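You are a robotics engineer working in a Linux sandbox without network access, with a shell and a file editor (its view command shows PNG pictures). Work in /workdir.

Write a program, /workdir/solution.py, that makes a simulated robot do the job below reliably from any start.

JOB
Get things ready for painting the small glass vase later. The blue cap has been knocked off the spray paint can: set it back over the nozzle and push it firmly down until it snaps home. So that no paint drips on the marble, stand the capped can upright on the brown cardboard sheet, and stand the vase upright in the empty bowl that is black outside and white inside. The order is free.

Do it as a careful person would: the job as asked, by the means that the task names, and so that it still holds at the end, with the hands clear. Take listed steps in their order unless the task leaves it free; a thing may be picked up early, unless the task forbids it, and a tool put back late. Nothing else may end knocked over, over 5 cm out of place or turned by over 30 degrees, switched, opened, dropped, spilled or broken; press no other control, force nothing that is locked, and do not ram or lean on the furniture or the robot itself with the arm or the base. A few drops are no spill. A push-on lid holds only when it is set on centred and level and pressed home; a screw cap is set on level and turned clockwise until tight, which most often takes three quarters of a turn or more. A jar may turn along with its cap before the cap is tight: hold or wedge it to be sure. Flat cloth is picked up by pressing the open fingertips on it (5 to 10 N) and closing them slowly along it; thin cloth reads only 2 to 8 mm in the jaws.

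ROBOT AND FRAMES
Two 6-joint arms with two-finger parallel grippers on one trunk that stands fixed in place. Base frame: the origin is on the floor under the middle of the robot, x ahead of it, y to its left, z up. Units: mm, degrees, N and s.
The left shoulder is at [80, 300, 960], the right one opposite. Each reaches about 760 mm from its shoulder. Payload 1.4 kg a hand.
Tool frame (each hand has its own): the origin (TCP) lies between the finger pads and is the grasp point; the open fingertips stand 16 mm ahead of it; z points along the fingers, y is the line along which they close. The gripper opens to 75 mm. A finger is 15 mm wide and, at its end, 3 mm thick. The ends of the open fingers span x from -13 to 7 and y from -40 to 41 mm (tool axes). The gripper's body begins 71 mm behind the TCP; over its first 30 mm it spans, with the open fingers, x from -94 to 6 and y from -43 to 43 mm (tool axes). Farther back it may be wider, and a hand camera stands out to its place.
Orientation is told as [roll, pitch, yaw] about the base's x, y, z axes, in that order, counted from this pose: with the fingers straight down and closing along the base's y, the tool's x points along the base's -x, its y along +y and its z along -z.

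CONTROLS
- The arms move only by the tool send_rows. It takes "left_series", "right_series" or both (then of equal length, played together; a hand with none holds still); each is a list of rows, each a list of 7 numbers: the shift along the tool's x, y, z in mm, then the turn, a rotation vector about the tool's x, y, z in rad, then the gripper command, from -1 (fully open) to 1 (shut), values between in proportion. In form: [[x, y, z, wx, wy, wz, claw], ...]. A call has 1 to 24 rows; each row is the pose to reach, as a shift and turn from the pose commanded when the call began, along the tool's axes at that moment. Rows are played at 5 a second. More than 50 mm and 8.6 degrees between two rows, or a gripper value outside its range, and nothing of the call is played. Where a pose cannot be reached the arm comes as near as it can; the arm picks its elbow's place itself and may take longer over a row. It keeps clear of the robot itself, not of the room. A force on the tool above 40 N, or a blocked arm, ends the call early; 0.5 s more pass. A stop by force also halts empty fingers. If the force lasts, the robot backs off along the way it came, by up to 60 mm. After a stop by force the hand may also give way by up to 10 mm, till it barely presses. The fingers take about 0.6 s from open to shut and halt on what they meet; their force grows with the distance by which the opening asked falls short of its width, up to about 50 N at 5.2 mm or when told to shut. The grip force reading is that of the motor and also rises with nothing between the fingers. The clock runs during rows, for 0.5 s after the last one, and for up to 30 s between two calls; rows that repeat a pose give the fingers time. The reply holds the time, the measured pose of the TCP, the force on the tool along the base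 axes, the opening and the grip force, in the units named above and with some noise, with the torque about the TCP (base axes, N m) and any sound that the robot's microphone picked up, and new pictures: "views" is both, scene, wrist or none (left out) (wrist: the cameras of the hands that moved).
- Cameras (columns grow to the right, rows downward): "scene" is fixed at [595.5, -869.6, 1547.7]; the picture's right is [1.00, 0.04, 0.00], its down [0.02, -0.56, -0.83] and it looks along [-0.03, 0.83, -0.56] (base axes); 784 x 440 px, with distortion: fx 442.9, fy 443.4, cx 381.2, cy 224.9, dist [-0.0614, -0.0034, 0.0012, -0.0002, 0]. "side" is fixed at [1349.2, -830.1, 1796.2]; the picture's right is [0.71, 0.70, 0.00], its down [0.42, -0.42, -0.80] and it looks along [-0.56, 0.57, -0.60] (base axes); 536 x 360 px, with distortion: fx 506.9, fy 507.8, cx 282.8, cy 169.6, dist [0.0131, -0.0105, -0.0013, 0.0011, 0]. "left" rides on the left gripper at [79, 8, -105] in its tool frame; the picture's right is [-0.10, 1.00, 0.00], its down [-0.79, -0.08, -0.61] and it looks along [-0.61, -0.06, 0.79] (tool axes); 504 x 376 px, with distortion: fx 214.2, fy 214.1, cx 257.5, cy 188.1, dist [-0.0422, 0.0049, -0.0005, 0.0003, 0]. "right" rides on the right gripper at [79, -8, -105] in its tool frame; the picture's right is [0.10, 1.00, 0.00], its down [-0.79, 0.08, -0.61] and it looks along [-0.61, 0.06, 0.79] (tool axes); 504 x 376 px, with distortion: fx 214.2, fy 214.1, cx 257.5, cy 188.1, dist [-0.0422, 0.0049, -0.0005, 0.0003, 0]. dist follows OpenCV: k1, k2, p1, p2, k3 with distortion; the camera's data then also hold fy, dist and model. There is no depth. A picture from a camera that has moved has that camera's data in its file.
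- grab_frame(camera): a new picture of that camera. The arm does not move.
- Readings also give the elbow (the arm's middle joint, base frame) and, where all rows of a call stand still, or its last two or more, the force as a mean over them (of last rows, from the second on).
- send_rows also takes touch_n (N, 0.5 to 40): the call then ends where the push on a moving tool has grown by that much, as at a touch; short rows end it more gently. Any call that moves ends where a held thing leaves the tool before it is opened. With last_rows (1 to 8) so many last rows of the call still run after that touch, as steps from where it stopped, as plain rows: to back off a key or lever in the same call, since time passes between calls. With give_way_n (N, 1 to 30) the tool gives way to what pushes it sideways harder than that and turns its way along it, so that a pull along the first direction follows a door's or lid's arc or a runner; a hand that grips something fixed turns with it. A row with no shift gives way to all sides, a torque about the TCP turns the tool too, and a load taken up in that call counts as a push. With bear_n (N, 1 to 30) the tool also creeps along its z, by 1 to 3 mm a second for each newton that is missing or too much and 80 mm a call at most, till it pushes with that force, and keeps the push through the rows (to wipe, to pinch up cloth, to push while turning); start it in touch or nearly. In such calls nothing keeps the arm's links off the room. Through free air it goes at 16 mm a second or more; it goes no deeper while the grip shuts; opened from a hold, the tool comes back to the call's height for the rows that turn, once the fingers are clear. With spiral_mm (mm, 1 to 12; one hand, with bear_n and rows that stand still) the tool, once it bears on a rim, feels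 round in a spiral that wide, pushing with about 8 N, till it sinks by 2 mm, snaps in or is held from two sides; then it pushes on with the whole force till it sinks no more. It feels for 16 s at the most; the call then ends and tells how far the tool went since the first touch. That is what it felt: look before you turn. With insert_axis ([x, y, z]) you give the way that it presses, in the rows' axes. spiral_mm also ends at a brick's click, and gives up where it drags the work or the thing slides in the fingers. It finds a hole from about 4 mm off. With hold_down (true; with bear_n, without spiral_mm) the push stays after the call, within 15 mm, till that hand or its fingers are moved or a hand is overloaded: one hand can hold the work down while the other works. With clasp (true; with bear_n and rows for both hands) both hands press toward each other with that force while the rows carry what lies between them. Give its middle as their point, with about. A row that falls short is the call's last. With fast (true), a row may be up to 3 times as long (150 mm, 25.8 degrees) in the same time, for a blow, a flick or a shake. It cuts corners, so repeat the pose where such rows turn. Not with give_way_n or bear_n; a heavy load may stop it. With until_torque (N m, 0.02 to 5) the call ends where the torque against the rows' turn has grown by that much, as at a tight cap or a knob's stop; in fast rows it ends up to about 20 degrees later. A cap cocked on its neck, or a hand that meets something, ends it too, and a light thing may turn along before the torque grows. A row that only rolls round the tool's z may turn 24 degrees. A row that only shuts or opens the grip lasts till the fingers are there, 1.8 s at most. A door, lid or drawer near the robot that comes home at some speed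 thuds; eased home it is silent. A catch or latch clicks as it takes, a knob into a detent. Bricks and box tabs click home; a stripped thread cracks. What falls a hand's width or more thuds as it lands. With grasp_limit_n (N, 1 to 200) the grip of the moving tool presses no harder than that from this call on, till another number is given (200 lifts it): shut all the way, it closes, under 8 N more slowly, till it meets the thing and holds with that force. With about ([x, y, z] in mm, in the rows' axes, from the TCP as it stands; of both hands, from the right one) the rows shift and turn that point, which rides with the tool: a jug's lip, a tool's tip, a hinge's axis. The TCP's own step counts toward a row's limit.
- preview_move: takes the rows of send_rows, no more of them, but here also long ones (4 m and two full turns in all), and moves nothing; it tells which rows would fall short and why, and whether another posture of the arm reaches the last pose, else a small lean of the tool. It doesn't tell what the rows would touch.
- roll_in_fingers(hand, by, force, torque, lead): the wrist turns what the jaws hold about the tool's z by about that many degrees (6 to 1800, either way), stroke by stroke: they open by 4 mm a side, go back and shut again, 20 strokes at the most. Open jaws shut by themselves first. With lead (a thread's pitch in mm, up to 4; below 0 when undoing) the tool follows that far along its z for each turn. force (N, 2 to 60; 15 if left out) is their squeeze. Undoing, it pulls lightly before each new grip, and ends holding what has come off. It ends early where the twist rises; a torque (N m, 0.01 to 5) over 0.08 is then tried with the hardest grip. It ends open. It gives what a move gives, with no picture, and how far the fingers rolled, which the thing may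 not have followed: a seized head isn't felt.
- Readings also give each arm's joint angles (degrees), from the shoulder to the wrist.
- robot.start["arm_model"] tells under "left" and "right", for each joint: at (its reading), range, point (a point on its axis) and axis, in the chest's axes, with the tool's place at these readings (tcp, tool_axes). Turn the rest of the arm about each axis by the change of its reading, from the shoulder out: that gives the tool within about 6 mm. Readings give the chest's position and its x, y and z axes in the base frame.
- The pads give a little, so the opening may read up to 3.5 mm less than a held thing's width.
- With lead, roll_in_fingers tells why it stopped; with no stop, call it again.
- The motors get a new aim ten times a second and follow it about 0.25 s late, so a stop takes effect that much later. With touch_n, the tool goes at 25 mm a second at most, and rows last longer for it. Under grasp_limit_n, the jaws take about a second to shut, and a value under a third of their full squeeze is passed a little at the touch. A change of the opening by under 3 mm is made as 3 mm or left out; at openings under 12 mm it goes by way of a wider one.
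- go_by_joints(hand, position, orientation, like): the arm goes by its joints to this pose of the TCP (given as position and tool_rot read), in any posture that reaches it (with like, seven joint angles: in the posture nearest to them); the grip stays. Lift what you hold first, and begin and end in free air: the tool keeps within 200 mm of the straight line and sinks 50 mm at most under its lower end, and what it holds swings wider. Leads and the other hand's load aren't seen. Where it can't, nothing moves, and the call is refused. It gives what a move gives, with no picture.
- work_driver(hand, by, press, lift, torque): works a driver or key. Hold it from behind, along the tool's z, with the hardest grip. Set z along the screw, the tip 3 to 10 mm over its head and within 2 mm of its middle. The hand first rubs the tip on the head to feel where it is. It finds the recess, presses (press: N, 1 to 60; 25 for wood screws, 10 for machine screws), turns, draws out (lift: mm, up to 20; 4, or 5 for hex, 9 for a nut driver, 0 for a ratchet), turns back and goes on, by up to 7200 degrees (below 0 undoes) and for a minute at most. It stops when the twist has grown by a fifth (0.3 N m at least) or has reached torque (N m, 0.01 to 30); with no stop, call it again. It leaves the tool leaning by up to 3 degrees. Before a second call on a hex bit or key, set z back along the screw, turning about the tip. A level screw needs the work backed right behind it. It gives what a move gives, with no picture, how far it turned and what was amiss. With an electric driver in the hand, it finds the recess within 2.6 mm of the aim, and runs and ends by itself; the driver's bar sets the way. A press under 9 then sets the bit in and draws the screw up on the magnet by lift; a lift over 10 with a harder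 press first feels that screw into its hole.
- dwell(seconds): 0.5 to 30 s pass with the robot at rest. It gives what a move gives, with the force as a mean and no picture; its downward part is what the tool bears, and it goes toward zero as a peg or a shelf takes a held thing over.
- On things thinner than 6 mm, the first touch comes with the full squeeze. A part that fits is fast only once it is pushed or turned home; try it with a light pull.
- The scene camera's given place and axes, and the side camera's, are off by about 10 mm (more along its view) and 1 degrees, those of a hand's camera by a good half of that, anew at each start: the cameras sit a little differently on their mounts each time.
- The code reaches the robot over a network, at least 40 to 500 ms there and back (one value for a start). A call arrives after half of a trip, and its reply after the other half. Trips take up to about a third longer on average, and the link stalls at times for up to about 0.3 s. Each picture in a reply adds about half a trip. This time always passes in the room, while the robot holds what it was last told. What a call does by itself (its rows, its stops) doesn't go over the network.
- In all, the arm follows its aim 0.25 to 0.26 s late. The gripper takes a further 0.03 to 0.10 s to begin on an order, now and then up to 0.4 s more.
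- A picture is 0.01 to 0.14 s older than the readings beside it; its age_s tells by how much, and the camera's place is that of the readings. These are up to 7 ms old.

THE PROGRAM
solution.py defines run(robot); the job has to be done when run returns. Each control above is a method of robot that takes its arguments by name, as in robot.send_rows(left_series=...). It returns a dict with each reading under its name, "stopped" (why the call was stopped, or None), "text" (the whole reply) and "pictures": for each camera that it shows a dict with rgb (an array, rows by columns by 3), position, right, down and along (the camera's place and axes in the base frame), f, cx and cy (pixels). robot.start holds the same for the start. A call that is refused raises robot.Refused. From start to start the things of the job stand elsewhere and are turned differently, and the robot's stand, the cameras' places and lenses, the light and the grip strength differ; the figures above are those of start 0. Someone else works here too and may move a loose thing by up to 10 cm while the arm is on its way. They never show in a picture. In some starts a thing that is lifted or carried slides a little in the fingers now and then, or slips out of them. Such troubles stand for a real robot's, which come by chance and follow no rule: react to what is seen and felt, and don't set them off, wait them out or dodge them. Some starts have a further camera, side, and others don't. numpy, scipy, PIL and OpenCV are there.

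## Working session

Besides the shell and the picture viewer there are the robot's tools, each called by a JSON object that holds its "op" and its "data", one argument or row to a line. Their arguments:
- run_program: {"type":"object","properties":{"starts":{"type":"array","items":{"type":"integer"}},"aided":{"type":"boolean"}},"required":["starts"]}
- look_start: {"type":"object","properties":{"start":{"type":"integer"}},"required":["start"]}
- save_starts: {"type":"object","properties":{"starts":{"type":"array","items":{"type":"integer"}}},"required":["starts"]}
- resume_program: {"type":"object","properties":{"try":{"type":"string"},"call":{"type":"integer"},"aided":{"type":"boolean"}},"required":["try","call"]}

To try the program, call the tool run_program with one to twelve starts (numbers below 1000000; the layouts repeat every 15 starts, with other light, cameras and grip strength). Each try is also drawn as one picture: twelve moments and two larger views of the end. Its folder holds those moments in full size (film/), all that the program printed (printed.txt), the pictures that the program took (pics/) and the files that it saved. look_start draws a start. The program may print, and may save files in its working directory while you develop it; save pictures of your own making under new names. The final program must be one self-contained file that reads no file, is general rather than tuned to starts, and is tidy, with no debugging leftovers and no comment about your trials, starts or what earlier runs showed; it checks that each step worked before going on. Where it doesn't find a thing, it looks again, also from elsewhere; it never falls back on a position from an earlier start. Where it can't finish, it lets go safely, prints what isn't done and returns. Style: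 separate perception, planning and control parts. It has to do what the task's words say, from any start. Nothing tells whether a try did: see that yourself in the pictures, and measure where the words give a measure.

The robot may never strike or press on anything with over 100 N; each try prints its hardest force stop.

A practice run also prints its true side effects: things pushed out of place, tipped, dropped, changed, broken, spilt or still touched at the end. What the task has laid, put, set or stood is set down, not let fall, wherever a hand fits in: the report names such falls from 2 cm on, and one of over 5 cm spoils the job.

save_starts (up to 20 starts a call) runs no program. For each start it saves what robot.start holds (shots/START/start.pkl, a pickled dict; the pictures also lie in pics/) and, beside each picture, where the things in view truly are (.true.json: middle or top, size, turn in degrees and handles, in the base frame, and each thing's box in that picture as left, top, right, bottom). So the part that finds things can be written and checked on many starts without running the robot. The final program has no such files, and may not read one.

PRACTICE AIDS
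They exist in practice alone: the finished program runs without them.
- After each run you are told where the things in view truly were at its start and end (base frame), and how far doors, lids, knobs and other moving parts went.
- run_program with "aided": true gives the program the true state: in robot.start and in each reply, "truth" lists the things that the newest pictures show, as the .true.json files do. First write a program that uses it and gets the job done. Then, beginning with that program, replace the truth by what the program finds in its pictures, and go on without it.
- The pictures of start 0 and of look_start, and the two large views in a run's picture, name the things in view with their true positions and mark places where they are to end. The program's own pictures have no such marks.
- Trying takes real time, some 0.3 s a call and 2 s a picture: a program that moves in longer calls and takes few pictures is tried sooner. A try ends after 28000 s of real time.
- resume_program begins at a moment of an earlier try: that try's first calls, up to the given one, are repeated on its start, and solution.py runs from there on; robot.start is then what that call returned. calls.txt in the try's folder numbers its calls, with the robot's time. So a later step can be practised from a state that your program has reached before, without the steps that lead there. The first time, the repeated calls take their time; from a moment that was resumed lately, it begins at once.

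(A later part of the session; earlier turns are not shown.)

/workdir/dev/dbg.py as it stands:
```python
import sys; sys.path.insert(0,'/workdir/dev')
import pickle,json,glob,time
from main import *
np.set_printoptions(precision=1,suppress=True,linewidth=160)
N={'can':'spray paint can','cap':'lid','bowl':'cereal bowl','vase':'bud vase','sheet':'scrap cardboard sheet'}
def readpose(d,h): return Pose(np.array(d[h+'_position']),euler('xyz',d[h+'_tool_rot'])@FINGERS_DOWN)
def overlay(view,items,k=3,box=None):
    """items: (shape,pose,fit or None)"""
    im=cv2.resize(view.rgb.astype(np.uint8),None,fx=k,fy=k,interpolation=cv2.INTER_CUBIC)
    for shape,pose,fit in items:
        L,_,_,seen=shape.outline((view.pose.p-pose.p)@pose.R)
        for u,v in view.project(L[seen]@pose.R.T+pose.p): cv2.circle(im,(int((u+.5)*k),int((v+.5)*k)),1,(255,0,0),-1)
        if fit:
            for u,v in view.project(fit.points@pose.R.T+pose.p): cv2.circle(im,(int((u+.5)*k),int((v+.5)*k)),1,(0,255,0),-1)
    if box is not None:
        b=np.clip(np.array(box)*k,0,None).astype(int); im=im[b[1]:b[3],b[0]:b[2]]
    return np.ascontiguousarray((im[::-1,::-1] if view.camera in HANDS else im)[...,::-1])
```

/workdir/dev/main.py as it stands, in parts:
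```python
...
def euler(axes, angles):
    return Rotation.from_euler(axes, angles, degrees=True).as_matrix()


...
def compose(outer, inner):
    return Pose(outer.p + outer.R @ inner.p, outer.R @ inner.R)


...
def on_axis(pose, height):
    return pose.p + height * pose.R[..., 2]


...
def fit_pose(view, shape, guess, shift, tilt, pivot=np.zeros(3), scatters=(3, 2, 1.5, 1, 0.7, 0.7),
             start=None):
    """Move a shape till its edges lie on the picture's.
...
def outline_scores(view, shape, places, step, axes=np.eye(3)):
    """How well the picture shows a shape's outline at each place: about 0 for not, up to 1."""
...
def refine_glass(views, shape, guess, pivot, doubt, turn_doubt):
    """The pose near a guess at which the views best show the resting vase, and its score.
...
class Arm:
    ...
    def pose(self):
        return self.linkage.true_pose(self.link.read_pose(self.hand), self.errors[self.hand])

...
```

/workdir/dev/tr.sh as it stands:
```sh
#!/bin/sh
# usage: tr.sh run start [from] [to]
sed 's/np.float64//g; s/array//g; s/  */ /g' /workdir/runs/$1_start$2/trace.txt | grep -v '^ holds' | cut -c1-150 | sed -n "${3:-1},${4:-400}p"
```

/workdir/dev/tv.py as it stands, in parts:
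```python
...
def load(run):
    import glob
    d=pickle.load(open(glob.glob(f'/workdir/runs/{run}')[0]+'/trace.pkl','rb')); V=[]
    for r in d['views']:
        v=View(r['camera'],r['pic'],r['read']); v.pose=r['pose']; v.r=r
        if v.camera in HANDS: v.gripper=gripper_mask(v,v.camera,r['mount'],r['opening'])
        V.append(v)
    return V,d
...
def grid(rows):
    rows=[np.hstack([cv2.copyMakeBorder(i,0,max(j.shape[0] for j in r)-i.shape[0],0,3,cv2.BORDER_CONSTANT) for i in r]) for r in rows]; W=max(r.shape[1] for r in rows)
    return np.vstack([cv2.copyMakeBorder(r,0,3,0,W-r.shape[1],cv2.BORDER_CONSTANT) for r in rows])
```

```bash
cd /workdir/dev; sh tr.sh 029 7 | sed -n '/TOPPLED/,$p'; echo; sh tr.sh 029 12 | sed -n '/TOPPLED/,$p' | head -50
```

```text
TOPPLED 75
 vase_is_in_bowl [call 75 t 148.3 cpu 64]
 glance bowl [call 75 t 148.3 cpu 64]
 v16 le sight bowl 1.00 [717.2 256.7 907.9] T 711,260,910 /0 
 vase_in_bowl False rival 0.29 mid [722.3 256.1 961.9] lean 56 az -13 T 616,370,889 /100
 stand_vase_in_bowl [call 81 t 151.6 cpu 68]
 fetch vase [717.2 256.7 915.9] [call 81 t 151.6 cpu 68]
 search vase mid [621.3 370.3 936.1] lean 100 az 60 T 616,370,889 /100 rival 0.58 mid [621.3 370.3 936.1] lean 100 az 60
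 stand_vase_up [call 103 t 180.1 cpu 88]
 pinch 111 1.3 left p40 a41 r-15
 pinch 111 1.3 left p40 a41 r-15
 stand_up left left p40 a41 r-15 [call 103 t 180.1 cpu 88]
 v27 le sight vase 0.13 None T 616,370,889 /100 
PRINT Setback: the vase is not where it was
 released can: T 558,-64,910 /0; cap: T 620,30,910 /0; vase: T 615,370,888 /100;
 vase_is_in_bowl [call 110 t 214.3 cpu 88]
 glance bowl [call 110 t 214.3 cpu 88]
 v28 le sight bowl 1.00 [717. 256.4 907.8] T 711,260,910 /0 
 vase_in_bowl False rival 0.27 mid [675.8 252.3 964.2] lean 49 az -144 T 558,412,894 /100
 stand_vase_in_bowl [call 116 t 217.7 cpu 91]
 fetch vase [717. 256.4 915.8] [call 116 t 217.7 cpu 91]
 search vase mid [574.3 409.3 936.1] lean 100 az 60 T 558,412,894 /100 rival 0.48 mid [574.3 409.3 936.1] lean 100 az 60
 stand_vase_up [call 138 t 245.5 cpu 114]
 pinch 111 3.3 left p35 a46 r0
 pinch 111 3.3 left p35 a46 r0
 stand_up left left p35 a46 r0 [call 138 t 245.5 cpu 114]
 v39 le sight vase 0.07 None T 558,412,894 /100 
PRINT Setback: the vase is not where it was
 released can: T 558,-64,910 /0; cap: T 620,30,910 /0; vase: T 558,412,894 /100;
 vase_is_in_bowl [call 146 t 283.2 cpu 115]
 glance bowl [call 146 t 283.2 cpu 115]
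 v40 le sight bowl 1.00 [717.4 256.1 908.1] T 711,260,910 /0 
 vase_in_bowl False rival 0.26 mid [676.2 253.4 965.1] lean 50 az -142 T 547,429,894 /100
 stand_vase_in_bowl [call 152 t 286.4 cpu 120]
 fetch vase [717.4 256.1 916.1] [call 152 t 286.4 cpu 120]
 search vase mid [567.4 427.8 936.1] lean 100 az 62 T 547,429,894 /100 rival 0.39 mid [567.4 427.8 936.1] lean 100 az 62
 stand_vase_up [call 174 t 316.4 cpu 144]
 pinch 111 3.3 left p35 a48 r0
 pinch 111 3.3 left p35 a48 r0
 stand_up left left p35 a48 r0 [call 174 t 316.4 cpu 144]
 v51 le sight vase 0.03 None T 547,429,894 /100 
PRINT Setback: the vase is not where it was
 released can: T 558,-64,910 /0; cap: T 620,30,910 /0; vase: T 547,429,894 /100;
 >> 181 354.3 ['heard: crash']
 vase_is_in_bowl [call 182 t 355.6 cpu 145]
 glance bowl [call 182 t 355.6 cpu 145]
 v52 le sight bowl 1.00 [715.4 257.2 908.1] T 711,260,910 /0 
 vase_in_bowl False rival 0.29 mid [727.2 257.9 959.9] lean 59 az -14 T 8427,-6517,-60028 /43
 stand_vase_in_bowl [call 188 t 358.8 cpu 149]
 fetch vase [715.4 257.2 916.1] [call 188 t 358.8 cpu 149]
 search vase mid [518.7 143.3 935.2] lean 100 az 129 T 8427,-6517,-60028 /43 rival 0.25 mid [518.7 143.3 935.2] lean 100 az 129
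 stand_vase_up [call 210 t 388.4 cpu 175]
 pinch 111 9.1 left p15 a-45 r0
 pinch 111 9.1 left p15 a-45 r0
 stand_up left left p15 a-45 r0 [call 210 t 388.4 cpu 176]
 v63 le sight vase 0.05 None T 8427,-6517,-60028 /43 
PRINT Setback: the vase is not where it was
 released can: T 558,-64,910 /0; cap: T 620,30,910 /0; vase: T 8427,-6517,-60028 /43;
 vase_is_in_bowl [call 218 t 430.6 cpu 176]
 glance bowl [call 218 t 430.6 cpu 176]
 v64 le sight bowl 1.00 [716. 257.2 907.9] T 711,260,910 /0 
 vase_in_bowl False rival 0.28 mid [727.7 257.5 959.2] lean 61 az -18 T 8427,-6517,-60028 /43
 stand_vase_in_bowl [call 224 t 434.3 cpu 182]
 fetch vase [716. 257.2 915.9] [call 224 t 434.3 cpu 182]
 search vase mid [783.8 303.5 948.2] lean 74 az 164 T 8427,-6517,-60028 /43 rival 0.28 mid [783.8 303.5 948.2] lean 74 az 164
 stand_vase_up [call 246 t 464.9 cpu 207]
 pinch 111 0.7 left p60 a-14 r-45
 pinch 111 0.7 left p60 a-14 r-45
 stand_up left left p60 a-14 r-45 [call 246 t 464.9 cpu 207]
 v75 le sight vase 0.38 mid [790.8 306.5 953.2] lean 73 az 168 T 8427,-6517,-60028 /43 
 v76 le sight vase 0.20 None T 8427,-6517,-60028 /43 
PRINT Setback: the vase is not where it was
 released can: T 558,-64,910 /0; cap: T 620,30,910 /0; vase: T 8427,-6517,-60028 /43;
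 vase_is_in_bowl [call 257 t 508.7 cpu 209]
 glance bowl [call 257 t 508.7 cpu 209]
 v77 le sight bowl 1.00 [716.2 256.7 907.5] T 711,260,910 /0 
 vase_in_bowl False rival 0.29 mid [727.1 256.4 958.3] lean 59 az -14 T 8427,-6517,-60028 /43
 stand_vase_in_bowl [call 263 t 512.1 cpu 213]
 fetch vase [716.2 256.7 915.5] [call 263 t 512.1 cpu 213]
 search vase mid [517.7 143.3 936.2] lean 100 az 129 T 8427,-6517,-60028 /43 rival 0.25 mid [517.7 143.3 936.2] lean 100 az 129
 stand_vase_up [call 285 t 541.5 cpu 240]
 pinch 111 9.1 left p15 a-45 r0
 pinch 111 9.1 left p15 a-45 r0
 stand_up left left p15 a-45 r0 [call 285 t 541.5 cpu 240]
 v88 le sight vase 0.04 None T 8427,-6517,-60028 /43 
PRINT Setback: the vase is not where it was
 released can: T 558,-64,910 /0; cap: T 620,30,910 /0; vase: T 8427,-6517,-60028 /43;
 vase_is_in_bowl [call 293 t 584.3 cpu 241]
 glance bowl [call 293 t 584.3 cpu 241]
 v89 le sight bowl 1.00 [716.1 256.3 908.2] T 711,260,910 /0 
 vase_in_bowl False rival 0.29 mid [727. 256. 960.] lean 59 az -14 T 8427,-6517,-60028 /43
 stand_vase_in_bowl [call 299 t 587.8 cpu 246]
 fetch vase [716.1 256.3 916.2] [call 299 t 587.8 cpu 246]
 search vase mid [783.7 305.1 948.2] lean 74 az 165 T 8427,-6517,-60028 /43 rival 0.29 mid [783.7 305.1 948.2] lean 74 az 165
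 stand_vase_up [call 321 t 617.7 cpu 271]
 pinch 111 0.5 left p60 a-13 r-45
 pinch 111 0.5 left p60 a-13 r-45
 stand_up left left p60 a-13 r-45 [call 321 t 617.7 cpu 271]
 v100 le sight vase 0.38 mid [791.7 306.1 952.2] lean 73 az 168 T 8427,-6517,-60028 /43 
 v101 le sight vase 0.21 None T 8427,-6517,-60028 /43 
PRINT Setback: the vase is not where it was
 released can: T 558,-64,910 /0; cap: T 620,30,910 /0; vase: T 8427,-6517,-60028 /43;
 vase_is_in_bowl [call 332 t 662.4 cpu 273]
 glance bowl [call 332 t 662.4 cpu 273]
 v102 le sight bowl 1.00 [716.1 257.6 908. ] T 711,260,910 /0 
 vase_in_bowl False rival 0.27 mid [676.9 251.5 964.4] lean 49 az -144 T 8427,-6517,-60028 /43
 stand_vase_in_bowl [call 338 t 665.7 cpu 277]
 fetch vase [716.1 257.6 916. ] [call 338 t 665.7 cpu 277]
 search vase mid [558.7 94.4 939.9] lean 89 az -48 T 8427,-6517,-60028 /43 rival 0.29 mid [558.7 94.4 939.9] lean 89 az -48
 stand_vase_up [call 360 t 694.8 cpu 301]
 pinch 111 7.8 left p40 a-40 r0
 pinch 111 7.8 left p40 a-40 r0
 stand_up left left p40 a-40 r0 [call 360 t 694.8 cpu 302]
 v113 le sight vase 0.22 None T 8427,-6517,-60028 /43 
PRINT Setback: the vase is not where it was
 released can: T 558,-64,910 /0; cap: T 620,30,910 /0; vase: T 8427,-6517,-60028 /43;
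 vase_is_in_bowl [call 368 t 734.7 cpu 302]
 glance bowl [call 368 t 734.7 cpu 302]
 v114 le sight bowl 1.00 [716.4 256.5 908.2] T 711,260,910 /0 
 vase_in_bowl False rival 0.26 mid [677.2 254.8 964.3] lean 50 az -142 T 8427,-6517,-60028 /43
 stand_vase_in_bowl [call 374 t 738.0 cpu 308]
 fetch vase [716.4 256.5 916.2] [call 374 t 738.0 cpu 308]
 search vase None T 8427,-6517,-60028 /43 rival 0.24 mid [ 673.6 -482.5 934.2] lean 100 az 3
 search vase None T 8427,-6517,-60028 /43 rival 0.22 mid [865.8 77.2 936.2] lean 100 az 33
PRINT Setback: the vase is nowhere to be seen
PRINT result False
END can: T 558,-64,910 /0; cap: T 620,30,910 /0; bowl: T 711,260,910 /0; vase: T 8427,-6517,-60028 /43; sheet: T 713,-317,910 /0; cpu 355

TOPPLED 77
 vase_is_in_bowl [call 77 t 158.2 cpu 60]
 glance bowl [call 77 t 158.2 cpu 60]
 v16 le sight bowl 0.96 [619.3 155.2 909.3] T 617,157,910 /0 
 vase_in_bowl False rival 0.25 mid [588.2 164.2 963.4] lean 56 az -129 T 553,283,889 /100
 stand_vase_in_bowl [call 83 t 163.7 cpu 64]
 fetch vase [619.3 155.2 917.3] [call 83 t 163.7 cpu 64]
 search vase mid [545.2 292.8 939.1] lean 100 az 58 T 553,283,889 /100 rival 0.44 mid [545.2 292.8 939.1] lean 100 az 58
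 stand_vase_up [call 105 t 195.5 cpu 83]
 pinch 111 8.1 left p30 a49 r0
 pinch 111 8.1 left p30 a49 r0
 stand_up left left p30 a49 r0 [call 105 t 195.5 cpu 83]
 v27 le sight vase 0.09 None T 553,283,889 /100 
PRINT Setback: the vase is not where it was
 released can: T 596,-76,910 /0; cap: T 470,-20,910 /0; vase: T 553,283,889 /100;
 vase_is_in_bowl [call 113 t 232.9 cpu 84]
 glance bowl [call 113 t 232.9 cpu 84]
 v28 le sight bowl 0.99 [619.4 154.8 908.7] T 617,157,910 /0 
 vase_in_bowl False rival 0.26 mid [584.6 161.9 963. ] lean 52 az -127 T 553,283,889 /100
 stand_vase_in_bowl [call 119 t 238.2 cpu 87]
 fetch vase [619.4 154.8 916.7] [call 119 t 238.2 cpu 87]
 search vase mid [544.7 294.1 939.1] lean 100 az 59 T 553,283,889 /100 rival 0.44 mid [544.7 294.1 939.1] lean 100 az 59
 stand_vase_up [call 141 t 269.8 cpu 108]
 pinch 111 7.9 left p30 a49 r0
 pinch 111 7.9 left p30 a49 r0
 stand_up left left p30 a49 r0 [call 141 t 269.8 cpu 108]
 v39 le sight vase 0.24 None T 553,283,889 /100 
PRINT Setback: the vase is not where it was
 released can: T 596,-76,910 /0; cap: T 470,-20,910 /0; vase: T 553,283,889 /100;
 vase_is_in_bowl [call 149 t 309.1 cpu 109]
 glance bowl [call 149 t 309.1 cpu 109]
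 v40 le sight bowl 0.97 [619.8 155.5 908.9] T 617,157,910 /0 
 vase_in_bowl False rival 0.27 mid [590.9 162.2 963.9] lean 56 az -132 T 553,283,889 /100
 stand_vase_in_bowl [call 155 t 314.4 cpu 115]
 fetch vase [619.8 155.5 916.9] [call 155 t 314.4 cpu 115]
 search vase mid [543.7 293.1 939.1] lean 100 az 59 T 553,283,889 /100 rival 0.44 mid [543.7 293.1 939.1] lean 100 az 59
 stand_vase_up [call 177 t 347.7 cpu 136]
 pinch 111 7.9 left p30 a49 r0
 pinch 111 7.9 left p30 a49 r0
 stand_up left left p30 a49 r0 [call 177 t 347.7 cpu 137]
 v51 le sight vase 0.09 None T 553,283,889 /100 
PRINT Setback: the vase is not where it was
 released can: T 596,-76,910 /0; cap: T 470,-20,910 /0; vase: T 553,283,889 /100;
 vase_is_in_bowl [call 185 t 388.0 cpu 137]
 glance bowl [call 185 t 388.0 cpu 137]
 v52 le sight bowl 0.98 [619.8 154.9 909.1] T 617,157,910 /0 
 vase_in_bowl False rival 0.25 mid [584.2 161.5 964. ] lean 53 az -125 T 553,283,889 /100
 stand_vase_in_bowl [call 191 t 393.3 cpu 142]
 fetch vase [619.8 154.9 917.1] [call 191 t 393.3 cpu 142]
 search vase mid [544.7 293.1 939.1] lean 100 az 59 T 553,283,889 /100 rival 0.45 mid [544.7 293.1 939.1] lean 100 az 59
```

```bash
cd /workdir/dev; cat tv.py; cat > b3.py <<'E'
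from tv import *
ims=[]
for run,i in (('029_start7',27),('029_start7',39),('029_start12',27),('029_start12',39)):
    V,d=load(run); v=V[i]; p=v.r['poses']['vase']
    ims.append(overlay(v,[(VASE.coarse,p,None)],1.5))
    print(run,i,v.pose.p,v.read.p,on_axis(p,58))
cv2.imwrite('b1.png',grid([ims[:2],ims[2:]]))
E
python3 b3.py
```

```text
from dbg import *
def load(run):
    import glob
    d=pickle.load(open(glob.glob(f'/workdir/runs/{run}')[0]+'/trace.pkl','rb')); V=[]
    for r in d['views']:
        v=View(r['camera'],r['pic'],r['read']); v.pose=r['pose']; v.r=r
        if v.camera in HANDS: v.gripper=gripper_mask(v,v.camera,r['mount'],r['opening'])
        V.append(v)
    return V,d
def tpos(v,n):
    t=v.r['truth'][n]; return np.array([*t['centre'][:2],t['foot_top_z'][0]])
def crop(v,p,items,H=116,k=3,m=14,size=None):
    uv=v.project(np.array([p+[x,y,z] for x in(-36,36) for y in(-36,36) for z in(0,H)])); b=np.r_[uv.min(0)-m,uv.max(0)+m]
    im=overlay(v,items,k,b)
    if size: s=size/im.shape[0]; im=cv2.resize(im,None,fx=s,fy=s,interpolation=cv2.INTER_AREA if s<1 else cv2.INTER_CUBIC)[:size]
    return im
def grid(rows):
    rows=[np.hstack([cv2.copyMakeBorder(i,0,max(j.shape[0] for j in r)-i.shape[0],0,3,cv2.BORDER_CONSTANT) for i in r]) for r in rows]; W=max(r.shape[1] for r in rows)
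    return np.vstack([cv2.copyMakeBorder(r,0,3,0,W-r.shape[1],cv2.BORDER_CONSTANT) for r in rows])
029_start7 27 [ 482.7  266.4 1048.6] [570.  366.  992.7] [621.3 370.3 936.1]
029_start7 39 [ 446.3  316.7 1067.2] [ 539.9  404.7 1003.8] [574.3 409.3 936.1]
029_start12 27 [ 475.9  216.5 1070.5] [ 559.1  286.9 1022.9] [545.2 292.8 939.1]
029_start12 39 [ 477.5  218.5 1065.1] [ 560.2  289.  1017. ] [544.7 294.1 939.1]
```

View /workdir/dev/b1.png

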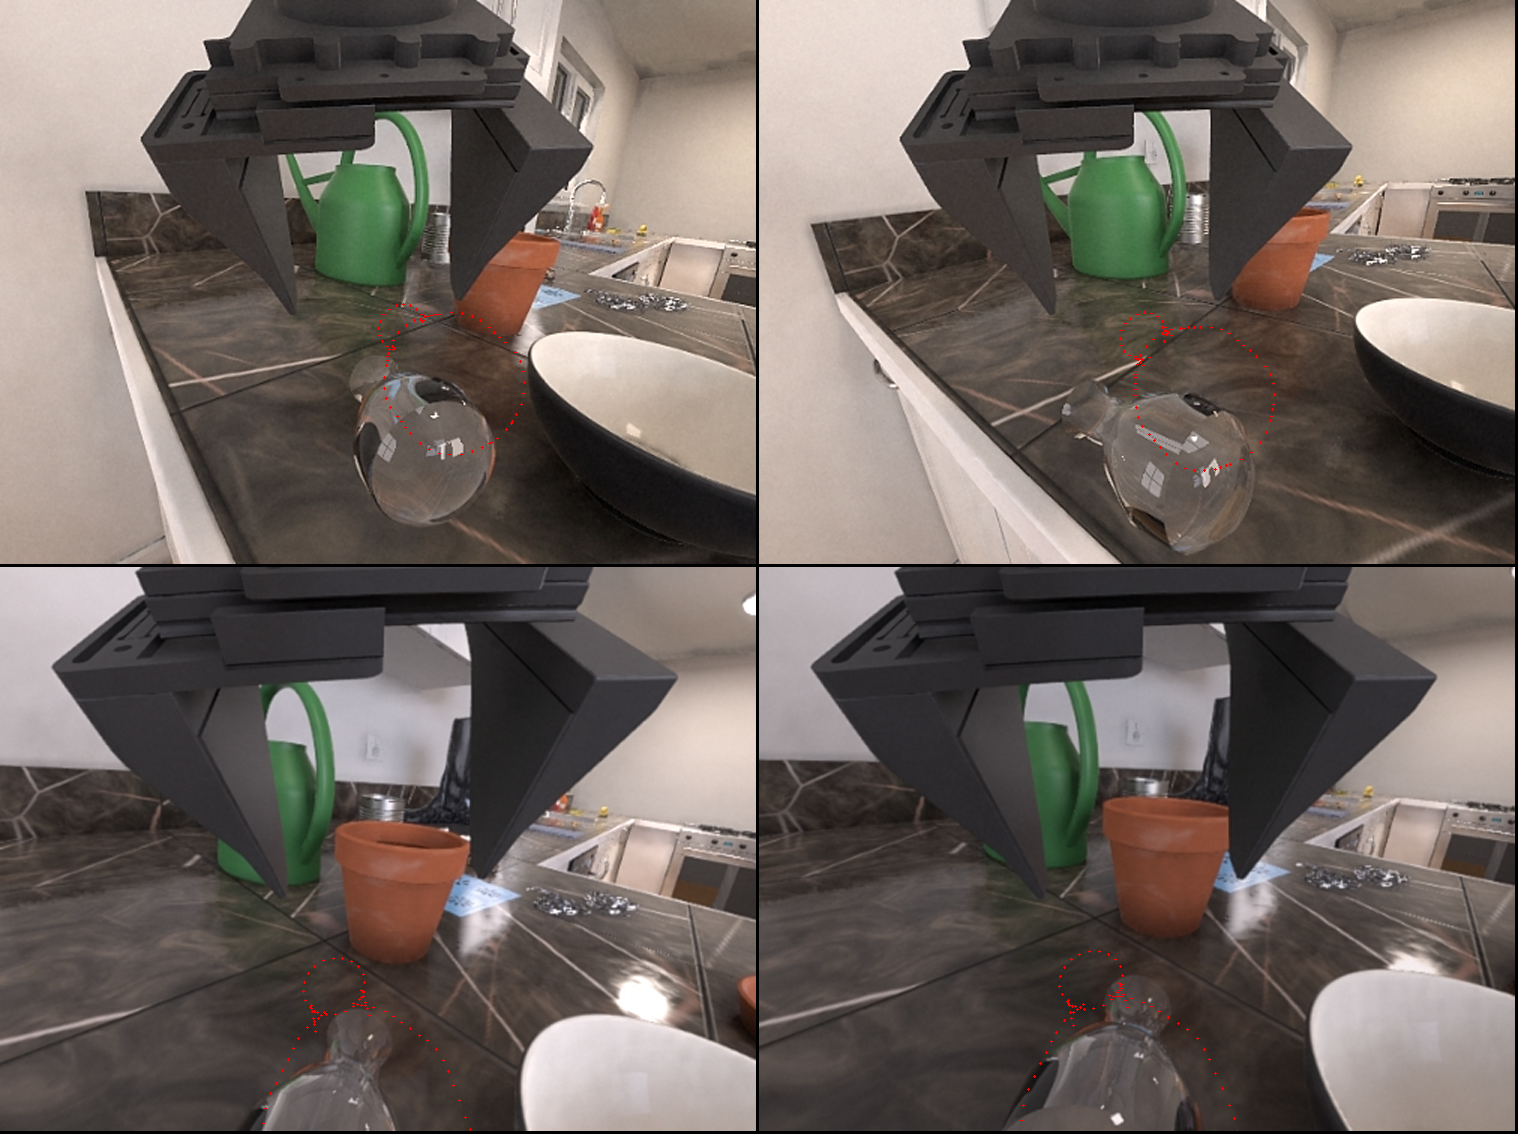

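```bash
cd /workdir/dev; cat > b3.py <<'E'
from tv import *
ims=[]
for run,i in (('029_start7',27),('029_start7',39),('029_start12',27),('029_start12',39)):
    V,d=load(run); v=V[i]; p=v.r['poses']['vase']
    f=fit_pose(v,BOWL.fine,v.r['poses']['bowl'],15,2,68*UP,(12,8,6,4,3,2,1,1))
    print(run,i,'bowl',v.r['poses']['bowl'].p,f and (f.pose.p,f.support), 'f',v.focal)
    best=[]
    for az in range(-40,41,8):
        R=euler('z',az)@p.R; mid=on_axis(p,58)+box((-60,60,31),(-60,60,31),(-8,8,3)); s=outline_scores(v,VASE.coarse,mid-58*R[:,2],4,R); best.append((s.max(),az,mid[s.argmax()],R))
    s,az,mid,R=max(best,key=lambda b:b[0]); q,s=refine_glass([v],VASE.fine,Pose(mid-58*R[:,2],R),58,8,5)
    print('   ',on_axis(p,58),'->',on_axis(q,58),az,s,v.r['truth']['vase'])
    k=v.r['n']
    print([ (c[0],c[2]['time'],[t['centre'] for t in c[2].get('truth',[]) if t['name']=='bud vase']) for c in d['calls'][k-6:k+8]])
E
python3 b3.py
```

```text
029_start7 27 bowl [717.2 256.7 907.9] (array([718.4, 265.9, 914.7]), np.float64(0.3333333333333333)) f [214.2 214.1]
    [621.3 370.3 936.1] -> [593.3 338.3 946.1] -24 0.2919105173707033 {'name': 'bud vase', 'centre': [616.0, 370.0, 940.0], 'size': [70.0, 68.0, 116.0], 'yaw': 110.0, 'tilt': 100, 'foot_top_z': [889.0, 991.0]}Traceback (most recent call last):
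  File "/workdir/dev/b3.py", line 13, in <module>
    print([ (c[0],c[2]['time'],[t['centre'] for t in c[2].get('truth',[]) if t['name']=='bud vase']) for c in d['calls'][k-6:k+8]])
                  ~~~~^^^^^^^^
KeyError: 'time'
```

```bash
cd /workdir/dev; sed -i "s/c\[2\]\['time'\]/c[2].get('time')/" b3.py; python3 b3.py; cat /workdir/runs/029_start7/printed.txt | tail -30 | cut -c1-200; ls /workdir/runs/029_start7
```

```text
029_start7 27 bowl [717.2 256.7 907.9] (array([718.4, 265.9, 914.7]), np.float64(0.3333333333333333)) f [214.2 214.1]
    [621.3 370.3 936.1] -> [593.3 338.3 946.1] -24 0.2919105173707033 {'name': 'bud vase', 'centre': [616.0, 370.0, 940.0], 'size': [70.0, 68.0, 116.0], 'yaw': 110.0, 'tilt': 100, 'foot_top_z': [889.0, 991.0]}
[('grab_frame', None, [[616.0, 370.0, 940.0]]), ('grab_frame', None, [[616.0, 370.0, 940.0]]), ('send_rows', 201.2, [[616.0, 370.0, 940.0]]), ('send_rows', 204.7, [[616.0, 370.0, 940.0]]), ('dwell', 205.8, [[616.0, 370.0, 940.0]]), ('grab_frame', None, [[616.0, 370.0, 940.0]]), ('send_rows', 208.6, [[615.0, 370.0, 939.0]]), ('send_rows', 210.9, [[563.0, 411.0, 940.0]]), ('send_rows', 214.3, [[558.0, 412.0, 940.0]]), ('send_rows', 215.1, [[558.0, 412.0, 940.0]]), ('dwell', 216.3, [[558.0, 412.0, 940.0]]), ('grab_frame', None, [[558.0, 412.0, 940.0]]), ('send_rows', 217.7, [[558.0, 412.0, 940.0]]), ('grab_frame', None, [[558.0, 412.0, 940.0]])]
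029_start7 39 bowl [717.  256.4 907.8] (array([721.5, 256.2, 901.7]), np.float64(0.4727272727272727)) f [214.2 214.1]
    [574.3 409.3 936.1] -> [527.3 394.3 926.1] 24 0.3452691689823615 {'name': 'bud vase', 'centre': [558.0, 412.0, 940.0], 'size': [70.0, 68.0, 116.0], 'yaw': 172.0, 'tilt': 100, 'foot_top_z': [894.0, 986.0]}
[('grab_frame', None, [[558.0, 412.0, 940.0]]), ('grab_frame', None, [[558.0, 412.0, 940.0]]), ('send_rows', 269.7, [[558.0, 412.0, 940.0]]), ('send_rows', 272.6, [[558.0, 412.0, 940.0]]), ('dwell', 273.8, [[558.0, 412.0, 940.0]]), ('grab_frame', None, [[558.0, 412.0, 940.0]]), ('send_rows', 276.7, [[558.0, 412.0, 940.0]]), ('send_rows', 279.0, [[547.0, 429.0, 940.0]]), ('send_rows', 281.9, [[547.0, 429.0, 940.0]]), ('send_rows', 283.2, [[547.0, 429.0, 940.0]]), ('send_rows', 284.1, [[547.0, 429.0, 940.0]]), ('dwell', 285.3, [[547.0, 429.0, 940.0]]), ('grab_frame', None, [[547.0, 429.0, 940.0]]), ('send_rows', 286.4, [[547.0, 429.0, 940.0]])]
029_start12 27 bowl [619.3 155.2 909.3] None f [214.2 214.1]
    [545.2 292.8 939.1] -> [523.2 279.8 930.1] -24 0.3335101328652473 {'name': 'bud vase', 'centre': [553.0, 283.0, 940.0], 'size': [70.0, 68.0, 116.0], 'yaw': 81.0, 'tilt': 100, 'foot_top_z': [889.0, 991.0]}
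[('grab_frame', None, [[553.0, 283.0, 940.0]]), ('grab_frame', None, [[553.0, 283.0, 940.0]]), ('send_rows', 217.1, [[553.0, 283.0, 940.0]]), ('send_rows', 221.0, [[553.0, 283.0, 940.0]]), ('dwell', 222.3, [[553.0, 283.0, 940.0]]), ('grab_frame', None, [[553.0, 283.0, 940.0]]), ('send_rows', 225.3, [[553.0, 283.0, 940.0]]), ('send_rows', 227.7, [[553.0, 283.0, 940.0]]), ('send_rows', 231.4, [[553.0, 283.0, 940.0]]), ('send_rows', 232.9, [[553.0, 283.0, 940.0]]), ('send_rows', 234.6, [[553.0, 283.0, 940.0]]), ('dwell', 235.9, [[553.0, 283.0, 940.0]]), ('grab_frame', None, [[553.0, 283.0, 940.0]]), ('send_rows', 238.2, [[553.0, 283.0, 940.0]])]
029_start12 39 bowl [619.4 154.8 908.7] (array([618. , 163.4, 886.8]), np.float64(0.8604651162790697)) f [214.2 214.1]
    [544.7 294.1 939.1] -> [541.7 285.1 929.1] -24 0.4492777051471284 {'name': 'bud vase', 'centre': [553.0, 283.0, 940.0], 'size': [70.0, 68.0, 116.0], 'yaw': 81.0, 'tilt': 100, 'foot_top_z': [889.0, 991.0]}
[('grab_frame', None, [[553.0, 283.0, 940.0]]), ('grab_frame', None, [[553.0, 283.0, 940.0]]), ('send_rows', 293.0, [[553.0, 283.0, 940.0]]), ('send_rows', 296.9, [[553.0, 283.0, 940.0]]), ('dwell', 298.2, [[553.0, 283.0, 940.0]]), ('grab_frame', None, [[553.0, 283.0, 940.0]]), ('send_rows', 301.3, [[553.0, 283.0, 940.0]]), ('send_rows', 303.9, [[553.0, 283.0, 940.0]]), ('send_rows', 307.7, [[553.0, 283.0, 940.0]]), ('send_rows', 309.1, [[553.0, 283.0, 940.0]]), ('send_rows', 310.9, [[553.0, 283.0, 940.0]]), ('dwell', 312.1, [[553.0, 283.0, 940.0]]), ('grab_frame', None, [[553.0, 283.0, 940.0]]), ('send_rows', 314.4, [[553.0, 283.0, 940.0]])]
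topple at [563. 268. 907.] rel 58
Setback: the vase is not where it was
Setback: the vase is not where it was
Setback: the vase is not where it was
>> 181 ['heard: crash']
Setback: the vase is not where it was
Setback: the vase is not where it was
Setback: the vase is not where it was
Setback: the vase is not where it was
Setback: the vase is not where it was
Setback: the vase is nowhere to be seen
result False
calls.txt
film
film.png
pics
printed.txt
solution.py
trace.pkl
trace.txt
```

```bash
cd /workdir/dev; sh tr.sh 029 7 | grep -n cal | head -3; cat > b4.py <<'E'
from tv import *
for run,i in (('029_start7',27),('029_start12',27)):
    V,d=load(run); v=V[i]; k=v.r['n']; p=v.r['poses']['vase']
    print('believed TCP',compose(v.pose,Pose(-v.r['mount'].R.T@v.r['mount'].p,v.r['mount'].R.T)).p, 'lip',on_axis(p,111))
    for c in d['calls'][k-4:k+4]:
        r=c[2]
        if 'time' in r: print(c[0],r['time'],r['left_position'],r['left_tool_rot'],r['left_joint angles'],r['left_contact_force'],r['stopped'], np.round(c[1].get('left_series',[[0]])[-1],2))
E
python3 b4.py
```

```text
1: survey [call 0 t 0 cpu 1]
2: cal 907.5 {'left': ([ -0.3, -0.8, 0.8, -3.7, 0. , 1. , -10. , -3.9, 1.6]), 'right': ([ -0.6, 0.2, -0.4, -5.4, -0.2, -3.6, -17.5, 2.4, -0.4])} [('can'
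6: move vase [563.2 268. 907.5] [call 32 t 40.7 cpu 52]
believed TCP [ 573.1  365.2 1001.4] lip [647.4 415.5 926.9]
send_rows 201.2 [361.9, 314.5, 1158.9] [0.8, -45.9, 0.7] [-3.1, -14.9, 0.0, 84.3, 64.7, 89.0, -1.7] [-3.1, -1.8, -6.6] None [-0.8 11.7  2.7 -0.   0.  -0.  -1. ]
send_rows 204.7 [567.6, 365.9, 997.7] [1.2, -29.9, 51.4] [-3.4, 55.7, 0.0, 18.4, 85.7, 112.6, 44.2] [2.1, 0.0, 1.5] None [-29.8  47.4 261.5  -0.6   0.2  -0.7  -1. ]
dwell 205.8 [570.0, 366.0, 992.7] [1.3, -29.8, 51.3] [-3.4, 56.4, 0.0, 18.3, 85.2, 112.6, 44.2] [5.5, 0.2, 0.6] None [0]
send_rows 208.6 [570.7, 366.2, 992.5] [1.2, -29.9, 51.4] [-3.4, 56.4, 0.0, 18.5, 84.9, 112.6, 44.3] [5.1, -0.3, 1.2] None [ 0.  0.  0.  0.  0.  0. -1.]
send_rows 210.9 [517.5, 302.6, 1001.0] [0.9, -30.4, 51.2] [4.6, 33.0, 0.0, 58.0, 71.6, 115.3, 52.2] [-5.3, 0.8, -4.5] None [ 69.8   3.1 -49.7  -0.    0.    0.   -1. ]
send_rows 214.3 [360.8, 302.9, 1160.6] [1.1, -46.6, -1.6] [-0.6, -15.5, 0.0, 84.6, 64.3, 89.5, -1.5] [0.0, -1.1, -3.8] None [   3.2  127.2 -183.7    0.6   -0.3    0.7   -1. ]
send_rows 215.1 [359.7, 283.9, 1140.2] [0.7, -46.6, -5.4] [2.7, -18.2, 0.0, 91.9, 59.7, 88.8, -1.9] [3.0, 2.1, 5.6] None [ 16.7 -21.1  17.3   0.1   0.    0.1  -1. ]
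believed TCP [ 558.3  290.  1032.9] lip [573.1 336.9 929.9]
send_rows 217.1 [363.0, 262.0, 1156.7] [0.7, -45.7, -8.0] [7.4, -14.3, 0.0, 84.3, 64.4, 90.3, -0.4] [-1.6, 1.5, -3.0] None [  0.3 -37.4  -1.2   0.1   0.    0.1  -1. ]
send_rows 221.0 [554.0, 286.8, 1022.9] [0.5, -31.2, 47.9] [6.2, 52.9, 0.0, 17.4, 90.6, 115.1, 50.0] [1.7, -0.2, 0.6] None [-38.3  53.2 229.8  -0.6   0.2  -0.8  -1. ]
dwell 222.3 [559.1, 286.9, 1022.9] [-0.8, -31.7, 49.1] [6.1, 53.3, 0.0, 17.0, 89.7, 115.1, 50.5] [3.5, 0.3, 0.5] None [0]
send_rows 225.3 [558.5, 287.2, 1021.1] [-0.4, -31.5, 48.9] [6.1, 53.2, 0.0, 17.4, 89.6, 115.1, 50.5] [2.3, -0.9, 0.0] None [ 0.  0.  0.  0.  0.  0. -1.]
send_rows 227.7 [496.2, 231.6, 1037.0] [-1.9, -32.7, 49.2] [14.7, 29.4, 0.0, 55.5, 77.4, 118.0, 58.9] [-8.6, 4.1, -5.5] None [ 68.2  10.  -54.6  -0.   -0.    0.   -1. ]
send_rows 231.4 [360.2, 253.5, 1157.4] [1.0, -46.0, -9.4] [9.3, -14.9, 0.0, 84.7, 64.2, 91.0, 0.0] [-0.2, -0.3, -3.6] None [  -6.4  117.3 -146.9    0.6   -0.2    0.8   -1. ]
send_rows 232.9 [363.4, 298.3, 1155.6] [1.0, -45.5, -0.5] [1.0, -14.6, 0.0, 84.6, 64.5, 91.3, 0.3] [-0.1, -1.3, 0.7] None [ 4.4 45.5  4.2 -0.1  0.  -0.1 -1. ]
```

```bash
cd /workdir/dev; sh tr.sh 029 2 | sed -n '/TOPPLED/,$p' | cut -c1-140 | grep -v 'glance\|sight bowl\|vase_is_in\|vase_in_bowl' | head -150
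```

```text
TOPPLED 76
 fetch vase [686.3 189.2 918.6] [call 82 t 152.7 cpu 68]
 search vase mid [591.6 275.1 940.7] lean 100 az 70 T 589,278,893 /100 rival 0.56 mid [591.6 275.1 940.7] lean 100 az 70
 stand_vase_up [call 104 t 180.3 cpu 88]
 pinch 111 4.1 left p30 a33 r-15
 pinch 111 4.1 left p30 a33 r-15
 stand_up left left p30 a33 r-15 [call 104 t 180.3 cpu 89]
 v27 le sight vase 0.57 mid [593.6 280.1 942.7] lean 100 az 72 T 589,278,893 /100 
 v28 le sight vase 0.54 mid [592.6 278.1 943.7] lean 100 az 71 T 589,278,893 /100 
 v29 le sight vase 0.52 mid [592.6 279.1 942.7] lean 100 az 72 T 589,278,893 /100 
 v30 le sight vase 0.52 mid [594.6 279.1 943.7] lean 100 az 72 T 589,278,893 /100 
 v31 le sight vase 0.49 mid [594.6 280.1 944.7] lean 100 az 71 T 589,278,893 /100 
 >> 126 230.4 ['stopped in row 4 (left hand): the held thing left the tool; the commanded pose is now the measured one']
PRINT Setback: stopped in row 4 (left hand): the held thing left the tool; the commanded pose is now the measured one
 released can: T 604,-118,910 /0; cap: T 570,-20,910 /0; vase: T 594,277,888 /100;
 fetch vase [687.7 189.1 918. ] [call 137 t 245.3 cpu 94]
 search vase mid [595.5 274.7 939.7] lean 100 az 67 T 594,277,888 /100 rival 0.55 mid [595.5 274.7 939.7] lean 100 az 67
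 stand_vase_up [call 159 t 273.3 cpu 119]
 pinch 111 3.0 left p30 a32 r-15
 pinch 111 3.0 left p30 a32 r-15
 stand_up left left p30 a32 r-15 [call 159 t 273.3 cpu 120]
 v43 le sight vase 0.55 mid [597.5 278.7 941.7] lean 100 az 70 T 594,277,888 /100 
 v44 le sight vase 0.53 mid [598.5 277.7 942.7] lean 100 az 70 T 594,277,888 /100 
 v45 le sight vase 0.53 mid [598.5 277.7 941.7] lean 100 az 71 T 594,277,888 /100 
 v46 le sight vase 0.49 mid [599.5 277.7 942.7] lean 100 az 71 T 594,277,888 /100 
 v47 le sight vase 0.50 mid [599.5 278.7 943.7] lean 100 az 71 T 594,277,888 /100 
 >> 185 335.5 ['stopped in row 7 (left hand): the held thing left the tool; the commanded pose is now the measured one']
PRINT Setback: stopped in row 7 (left hand): the held thing left the tool; the commanded pose is now the measured one
 released can: T 604,-118,910 /0; cap: T 570,-20,910 /0; vase: T 564,232,882 /100;
 fetch vase [686.9 190. 918.7] [call 197 t 352.0 cpu 125]
 search vase mid [568.2 229.1 939.7] lean 100 az 78 T 564,232,882 /100 rival 0.51 mid [568.2 229.1 939.7] lean 100 az 78
 stand_vase_up [call 219 t 379.2 cpu 148]
 pinch 111 4.3 left p25 a43 r-15
 pinch 111 4.3 left p25 a43 r-15
 stand_up left left p25 a43 r-15 [call 219 t 379.2 cpu 148]
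 v59 le sight vase 0.52 mid [570.2 235.1 941.7] lean 100 az 79 T 564,232,882 /100 
 v60 le sight vase 0.49 mid [571.2 234.1 942.7] lean 100 az 79 T 564,232,882 /100 
 v61 le sight vase 0.51 mid [569.2 233.1 944.7] lean 100 az 79 T 564,232,882 /100 
 v62 le sight vase 0.50 mid [569.2 233.1 943.7] lean 100 az 79 T 564,232,882 /100 
 v63 le sight vase 0.51 mid [568.2 233.1 944.7] lean 100 az 81 T 564,232,882 /100 
 >> 250 446.4 ['stopped in row 7 (left hand): the held thing left the tool; the commanded pose is now the measured one']
PRINT Setback: stopped in row 7 (left hand): the held thing left the tool; the commanded pose is now the measured one
 released can: T 604,-118,910 /0; cap: T 570,-20,910 /0; vase: T 569,215,884 /100;
 fetch vase [686.8 189.9 918.5] [call 262 t 463.3 cpu 154]
 search vase mid [571.9 213.6 940.7] lean 100 az 90 T 569,215,884 /100 rival 0.50 mid [571.9 213.6 940.7] lean 100 az 90
 stand_vase_up [call 284 t 491.3 cpu 182]
 pinch 111 4.5 left p30 a-64 r15
 pinch 111 4.5 left p30 a-64 r15
 stand_up left left p30 a-64 r15 [call 284 t 491.3 cpu 182]
 v75 le sight vase 0.52 mid [573.9 212.6 942.7] lean 100 az 90 T 569,215,884 /100 
 v76 le sight vase 0.51 mid [572.9 213.6 945.7] lean 100 az 89 T 569,215,884 /100 
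 v77 le sight vase 0.52 mid [572.9 213.6 944.7] lean 100 az 89 T 569,215,884 /100 
 v78 le sight vase 0.48 mid [572.9 213.6 943.7] lean 100 az 89 T 569,215,884 /100 
 v79 le sight vase 0.48 mid [572.9 214.6 943.7] lean 100 az 89 T 569,215,884 /100 
 >> 321 573.3 ['stopped in row 4 (left hand): the held thing left the tool; the commanded pose is now the measured one']
PRINT Setback: stopped in row 4 (left hand): the held thing left the tool; the commanded pose is now the measured one
 released can: T 604,-118,910 /0; cap: T 570,-20,910 /0; vase: T 556,154,884 /100;
 fetch vase [688.2 188.5 918.6] [call 333 t 590.5 cpu 188]
 search vase mid [558.1 151.3 940.7] lean 100 az 71 T 556,154,884 /100 rival 0.50 mid [558.1 151.3 940.7] lean 100 az 71
 stand_vase_up [call 355 t 618.6 cpu 212]
 pinch 111 2.1 left p40 a-71 r15
 pinch 111 2.1 left p40 a-71 r15
 stand_up left left p40 a-71 r15 [call 355 t 618.6 cpu 212]
 v91 le sight vase 0.49 mid [561.1 149.3 942.7] lean 100 az 71 T 556,154,884 /100 
 v92 le sight vase 0.54 mid [561.1 148.3 943.7] lean 100 az 70 T 556,154,884 /100 
 v93 le sight vase 0.56 mid [561.1 149.3 943.7] lean 100 az 71 T 556,154,884 /100 
 v94 le sight vase 0.50 mid [561.1 150.3 944.7] lean 100 az 71 T 556,154,884 /100 
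 v95 le sight vase 0.52 mid [560.1 153.3 944.7] lean 100 az 71 T 556,154,884 /100 
 lifted w 0.7 fr [1.8 8.4 3.7 5.8 2.4 2.4]
 v96 in_hand vase sup 0.19 None None o 37.4 T 553,93,990 /91
 v97 in_hand vase sup 0.19 None None o 37.4 T 553,93,990 /91
 put_back left [call 392 t 693.0 cpu 219]
 carry_to left [545. 160.2 911. ] [call 393 t 697.4 cpu 219]
 v98 in_hand vase sup 0.19 None None o 37.4 T 589,130,1007 /91
 v99 in_hand vase sup 0.21 None None o 37.4 T 589,130,1007 /91
 set_down left [call 402 t 713.8 cpu 224]
 push 1.5 [ -6.2 1.9 -10.1]
 push 1.5 [ -7.3 2.5 -12.7]
 push 1.5 [ -6.1 2.3 -10.9]
PRINT Setback: nothing bears the vase
 put_back left [call 409 t 725.0 cpu 225]
 carry_to left [545. 160.2 911. ] [call 410 t 727.6 cpu 225]
 v100 in_hand vase sup 0.18 None None o 37.4 T 591,129,1012 /91
 v101 in_hand vase sup 0.18 None None o 37.4 T 591,129,1011 /91
 set_down left [call 417 t 739.9 cpu 230]
 push 1.5 [ -7.4 1.9 -10.6]
 push 1.5 [ -6.9 1.8 -11.3]
 push 1.5 [ -8.7 2.6 -14.9]
PRINT Setback while clearing: nothing bears the vase
 put_back left [call 424 t 751.2 cpu 230]
 carry_to left [545. 160.2 911. ] [call 425 t 753.9 cpu 230]
 v102 in_hand vase sup 0.19 None None o 37.4 T 591,129,1012 /91
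 v103 in_hand vase sup 0.19 None None o 37.4 T 590,129,1011 /91
 set_down left [call 432 t 765.8 cpu 235]
 push 1.5 [ -8.3 2.6 -12.1]
 push 1.5 [ -7.3 3. -12. ]
 push 1.5 [ -7.6 2.2 -11.2]
PRINT Setback while clearing: nothing bears the vase
 put_back left [call 439 t 777.0 cpu 235]
 carry_to left [545. 160.2 911. ] [call 440 t 779.7 cpu 235]
 v104 in_hand vase sup 0.19 None None o 37.4 T 591,128,1012 /91
 v105 in_hand vase sup 0.18 None None o 37.4 T 590,128,1011 /91
 set_down left [call 447 t 791.4 cpu 240]
 push 1.5 [ -7.9 2.5 -13.3]
 push 1.5 [ -8.3 1.7 -13.2]
PRINT Setback while clearing: nothing bears the vase
 fetch vase [693.9 189.6 918.8] [call 455 t 803.3 cpu 240]
 stand_vase_up [call 455 t 803.3 cpu 240]
 pinch 111 4.5 left p35 a49 r-15
 pinch 111 4.5 left p35 a49 r-15
 stand_up left left p35 a49 r-15 [call 455 t 803.3 cpu 240]
 v107 le sight vase 0.04 None T 601,174,967 /78 
PRINT Setback: the vase is not where it was
 put_back left [call 460 t 813.8 cpu 241]
 carry_to left [565. 80.2 911. ] [call 461 t 814.6 cpu 241]
 v108 in_hand vase sup 0.22 None None o 37.5 T 589,46,942 /41
 v109 in_hand vase sup 0.21 None None o 37.5 T 589,47,942 /41
 set_down left [call 468 t 830.3 cpu 246]
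 push 1.5 [ -6.3 2.7 -13.5]
 push 1.5 [-1.5 1.7 -3.5]
 push 0.0 [ 0. -0.5 0.1]
 released can: T 604,-118,910 /0; cap: T 565,-24,910 /0; vase: T 539,97,893 /100;
 fetch vase [693.6 186.2 918. ] [call 481 t 851.0 cpu 246]
 fetch left vase left p66 a-23 r0 [call 481 t 851.0 cpu 246]
 v111 le sight vase 0.26 None T 539,97,893 /100 rival 0.32 [659.2 101.7 895.4]
PRINT Setback: the vase is not where it was
 released can: T 604,-118,910 /0; cap: T 565,-24,910 /0; vase: T 539,97,893 /100;
 fetch vase [692.7 185.8 918.3] [call 495 t 869.6 cpu 251]
 search vase mid [541.3 95. 940.7] lean 100 az 130 T 539,97,893 /100 rival 0.49 mid [541.3 95. 940.7] lean 100 az 130
 stand_vase_up [call 517 t 896.2 cpu 270]
 pinch 111 10.9 left p20 a-50 r0
 pinch 111 10.9 left p20 a-50 r0
 stand_up left left p20 a-50 r0 [call 517 t 896.2 cpu 271]
 v123 le sight vase 0.59 mid [545.3 96. 941.7] lean 100 az 130 T 539,97,893 /100 
 v124 le sight vase 0.55 mid [542.3 95. 944.7] lean 100 az 131 T 539,97,893 /100 
 v125 le sight vase 0.53 mid [543.3 96. 944.7] lean 100 az 131 T 539,97,893 /100 
 v126 le sight vase 0.51 mid [542.3 95. 944.7] lean 100 az 130 T 539,97,893 /100 
 v127 le sight vase 0.48 mid [542.3 95. 943.7] lean 100 az 130 T 539,97,893 /100 
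 lifted w 3.4 fr [2.3 7. 2.4 1.8 2.1 2.4]
 v128 in_hand vase sup 0.29 None None o 38.9 T 553,62,898 /54
 v129 in_hand vase sup 0.29 None None o 38.9 T 553,62,898 /54
 put_back left [call 550 t 963.3 cpu 277]
 >> 551 968.2 ['stopped in row 6 (left hand): the held thing left the tool; the commanded pose is now the measured one']
PRINT Setback: stopped in row 6 (left hand): the held thing left the tool; the commanded pose is now the measured one
 released can: T 604,-118,910 /0; cap: T 565,-25,910 /0; vase: T 508,96,910 /0;
 fetch vase [693.5 186.4 918.1] [call 563 t 984.3 cpu 280]
 search vase [511. 93. 911.] T 508,96,910 /0 rival 0.53 [511. 93. 911.]
 fetch left vase left p66 a-25 r0 [call 585 t 1011.4 cpu 311]
 v141 le sight vase 0.52 [514.3 93.6 911. ] T 508,96,910 /0 rival 0.52 [515. 93. 911.]
 v142 le sight vase 0.55 [514.7 94.5 912.6] T 508,96,910 /0 rival 0.53 [517.3 92.6 911. ]
```

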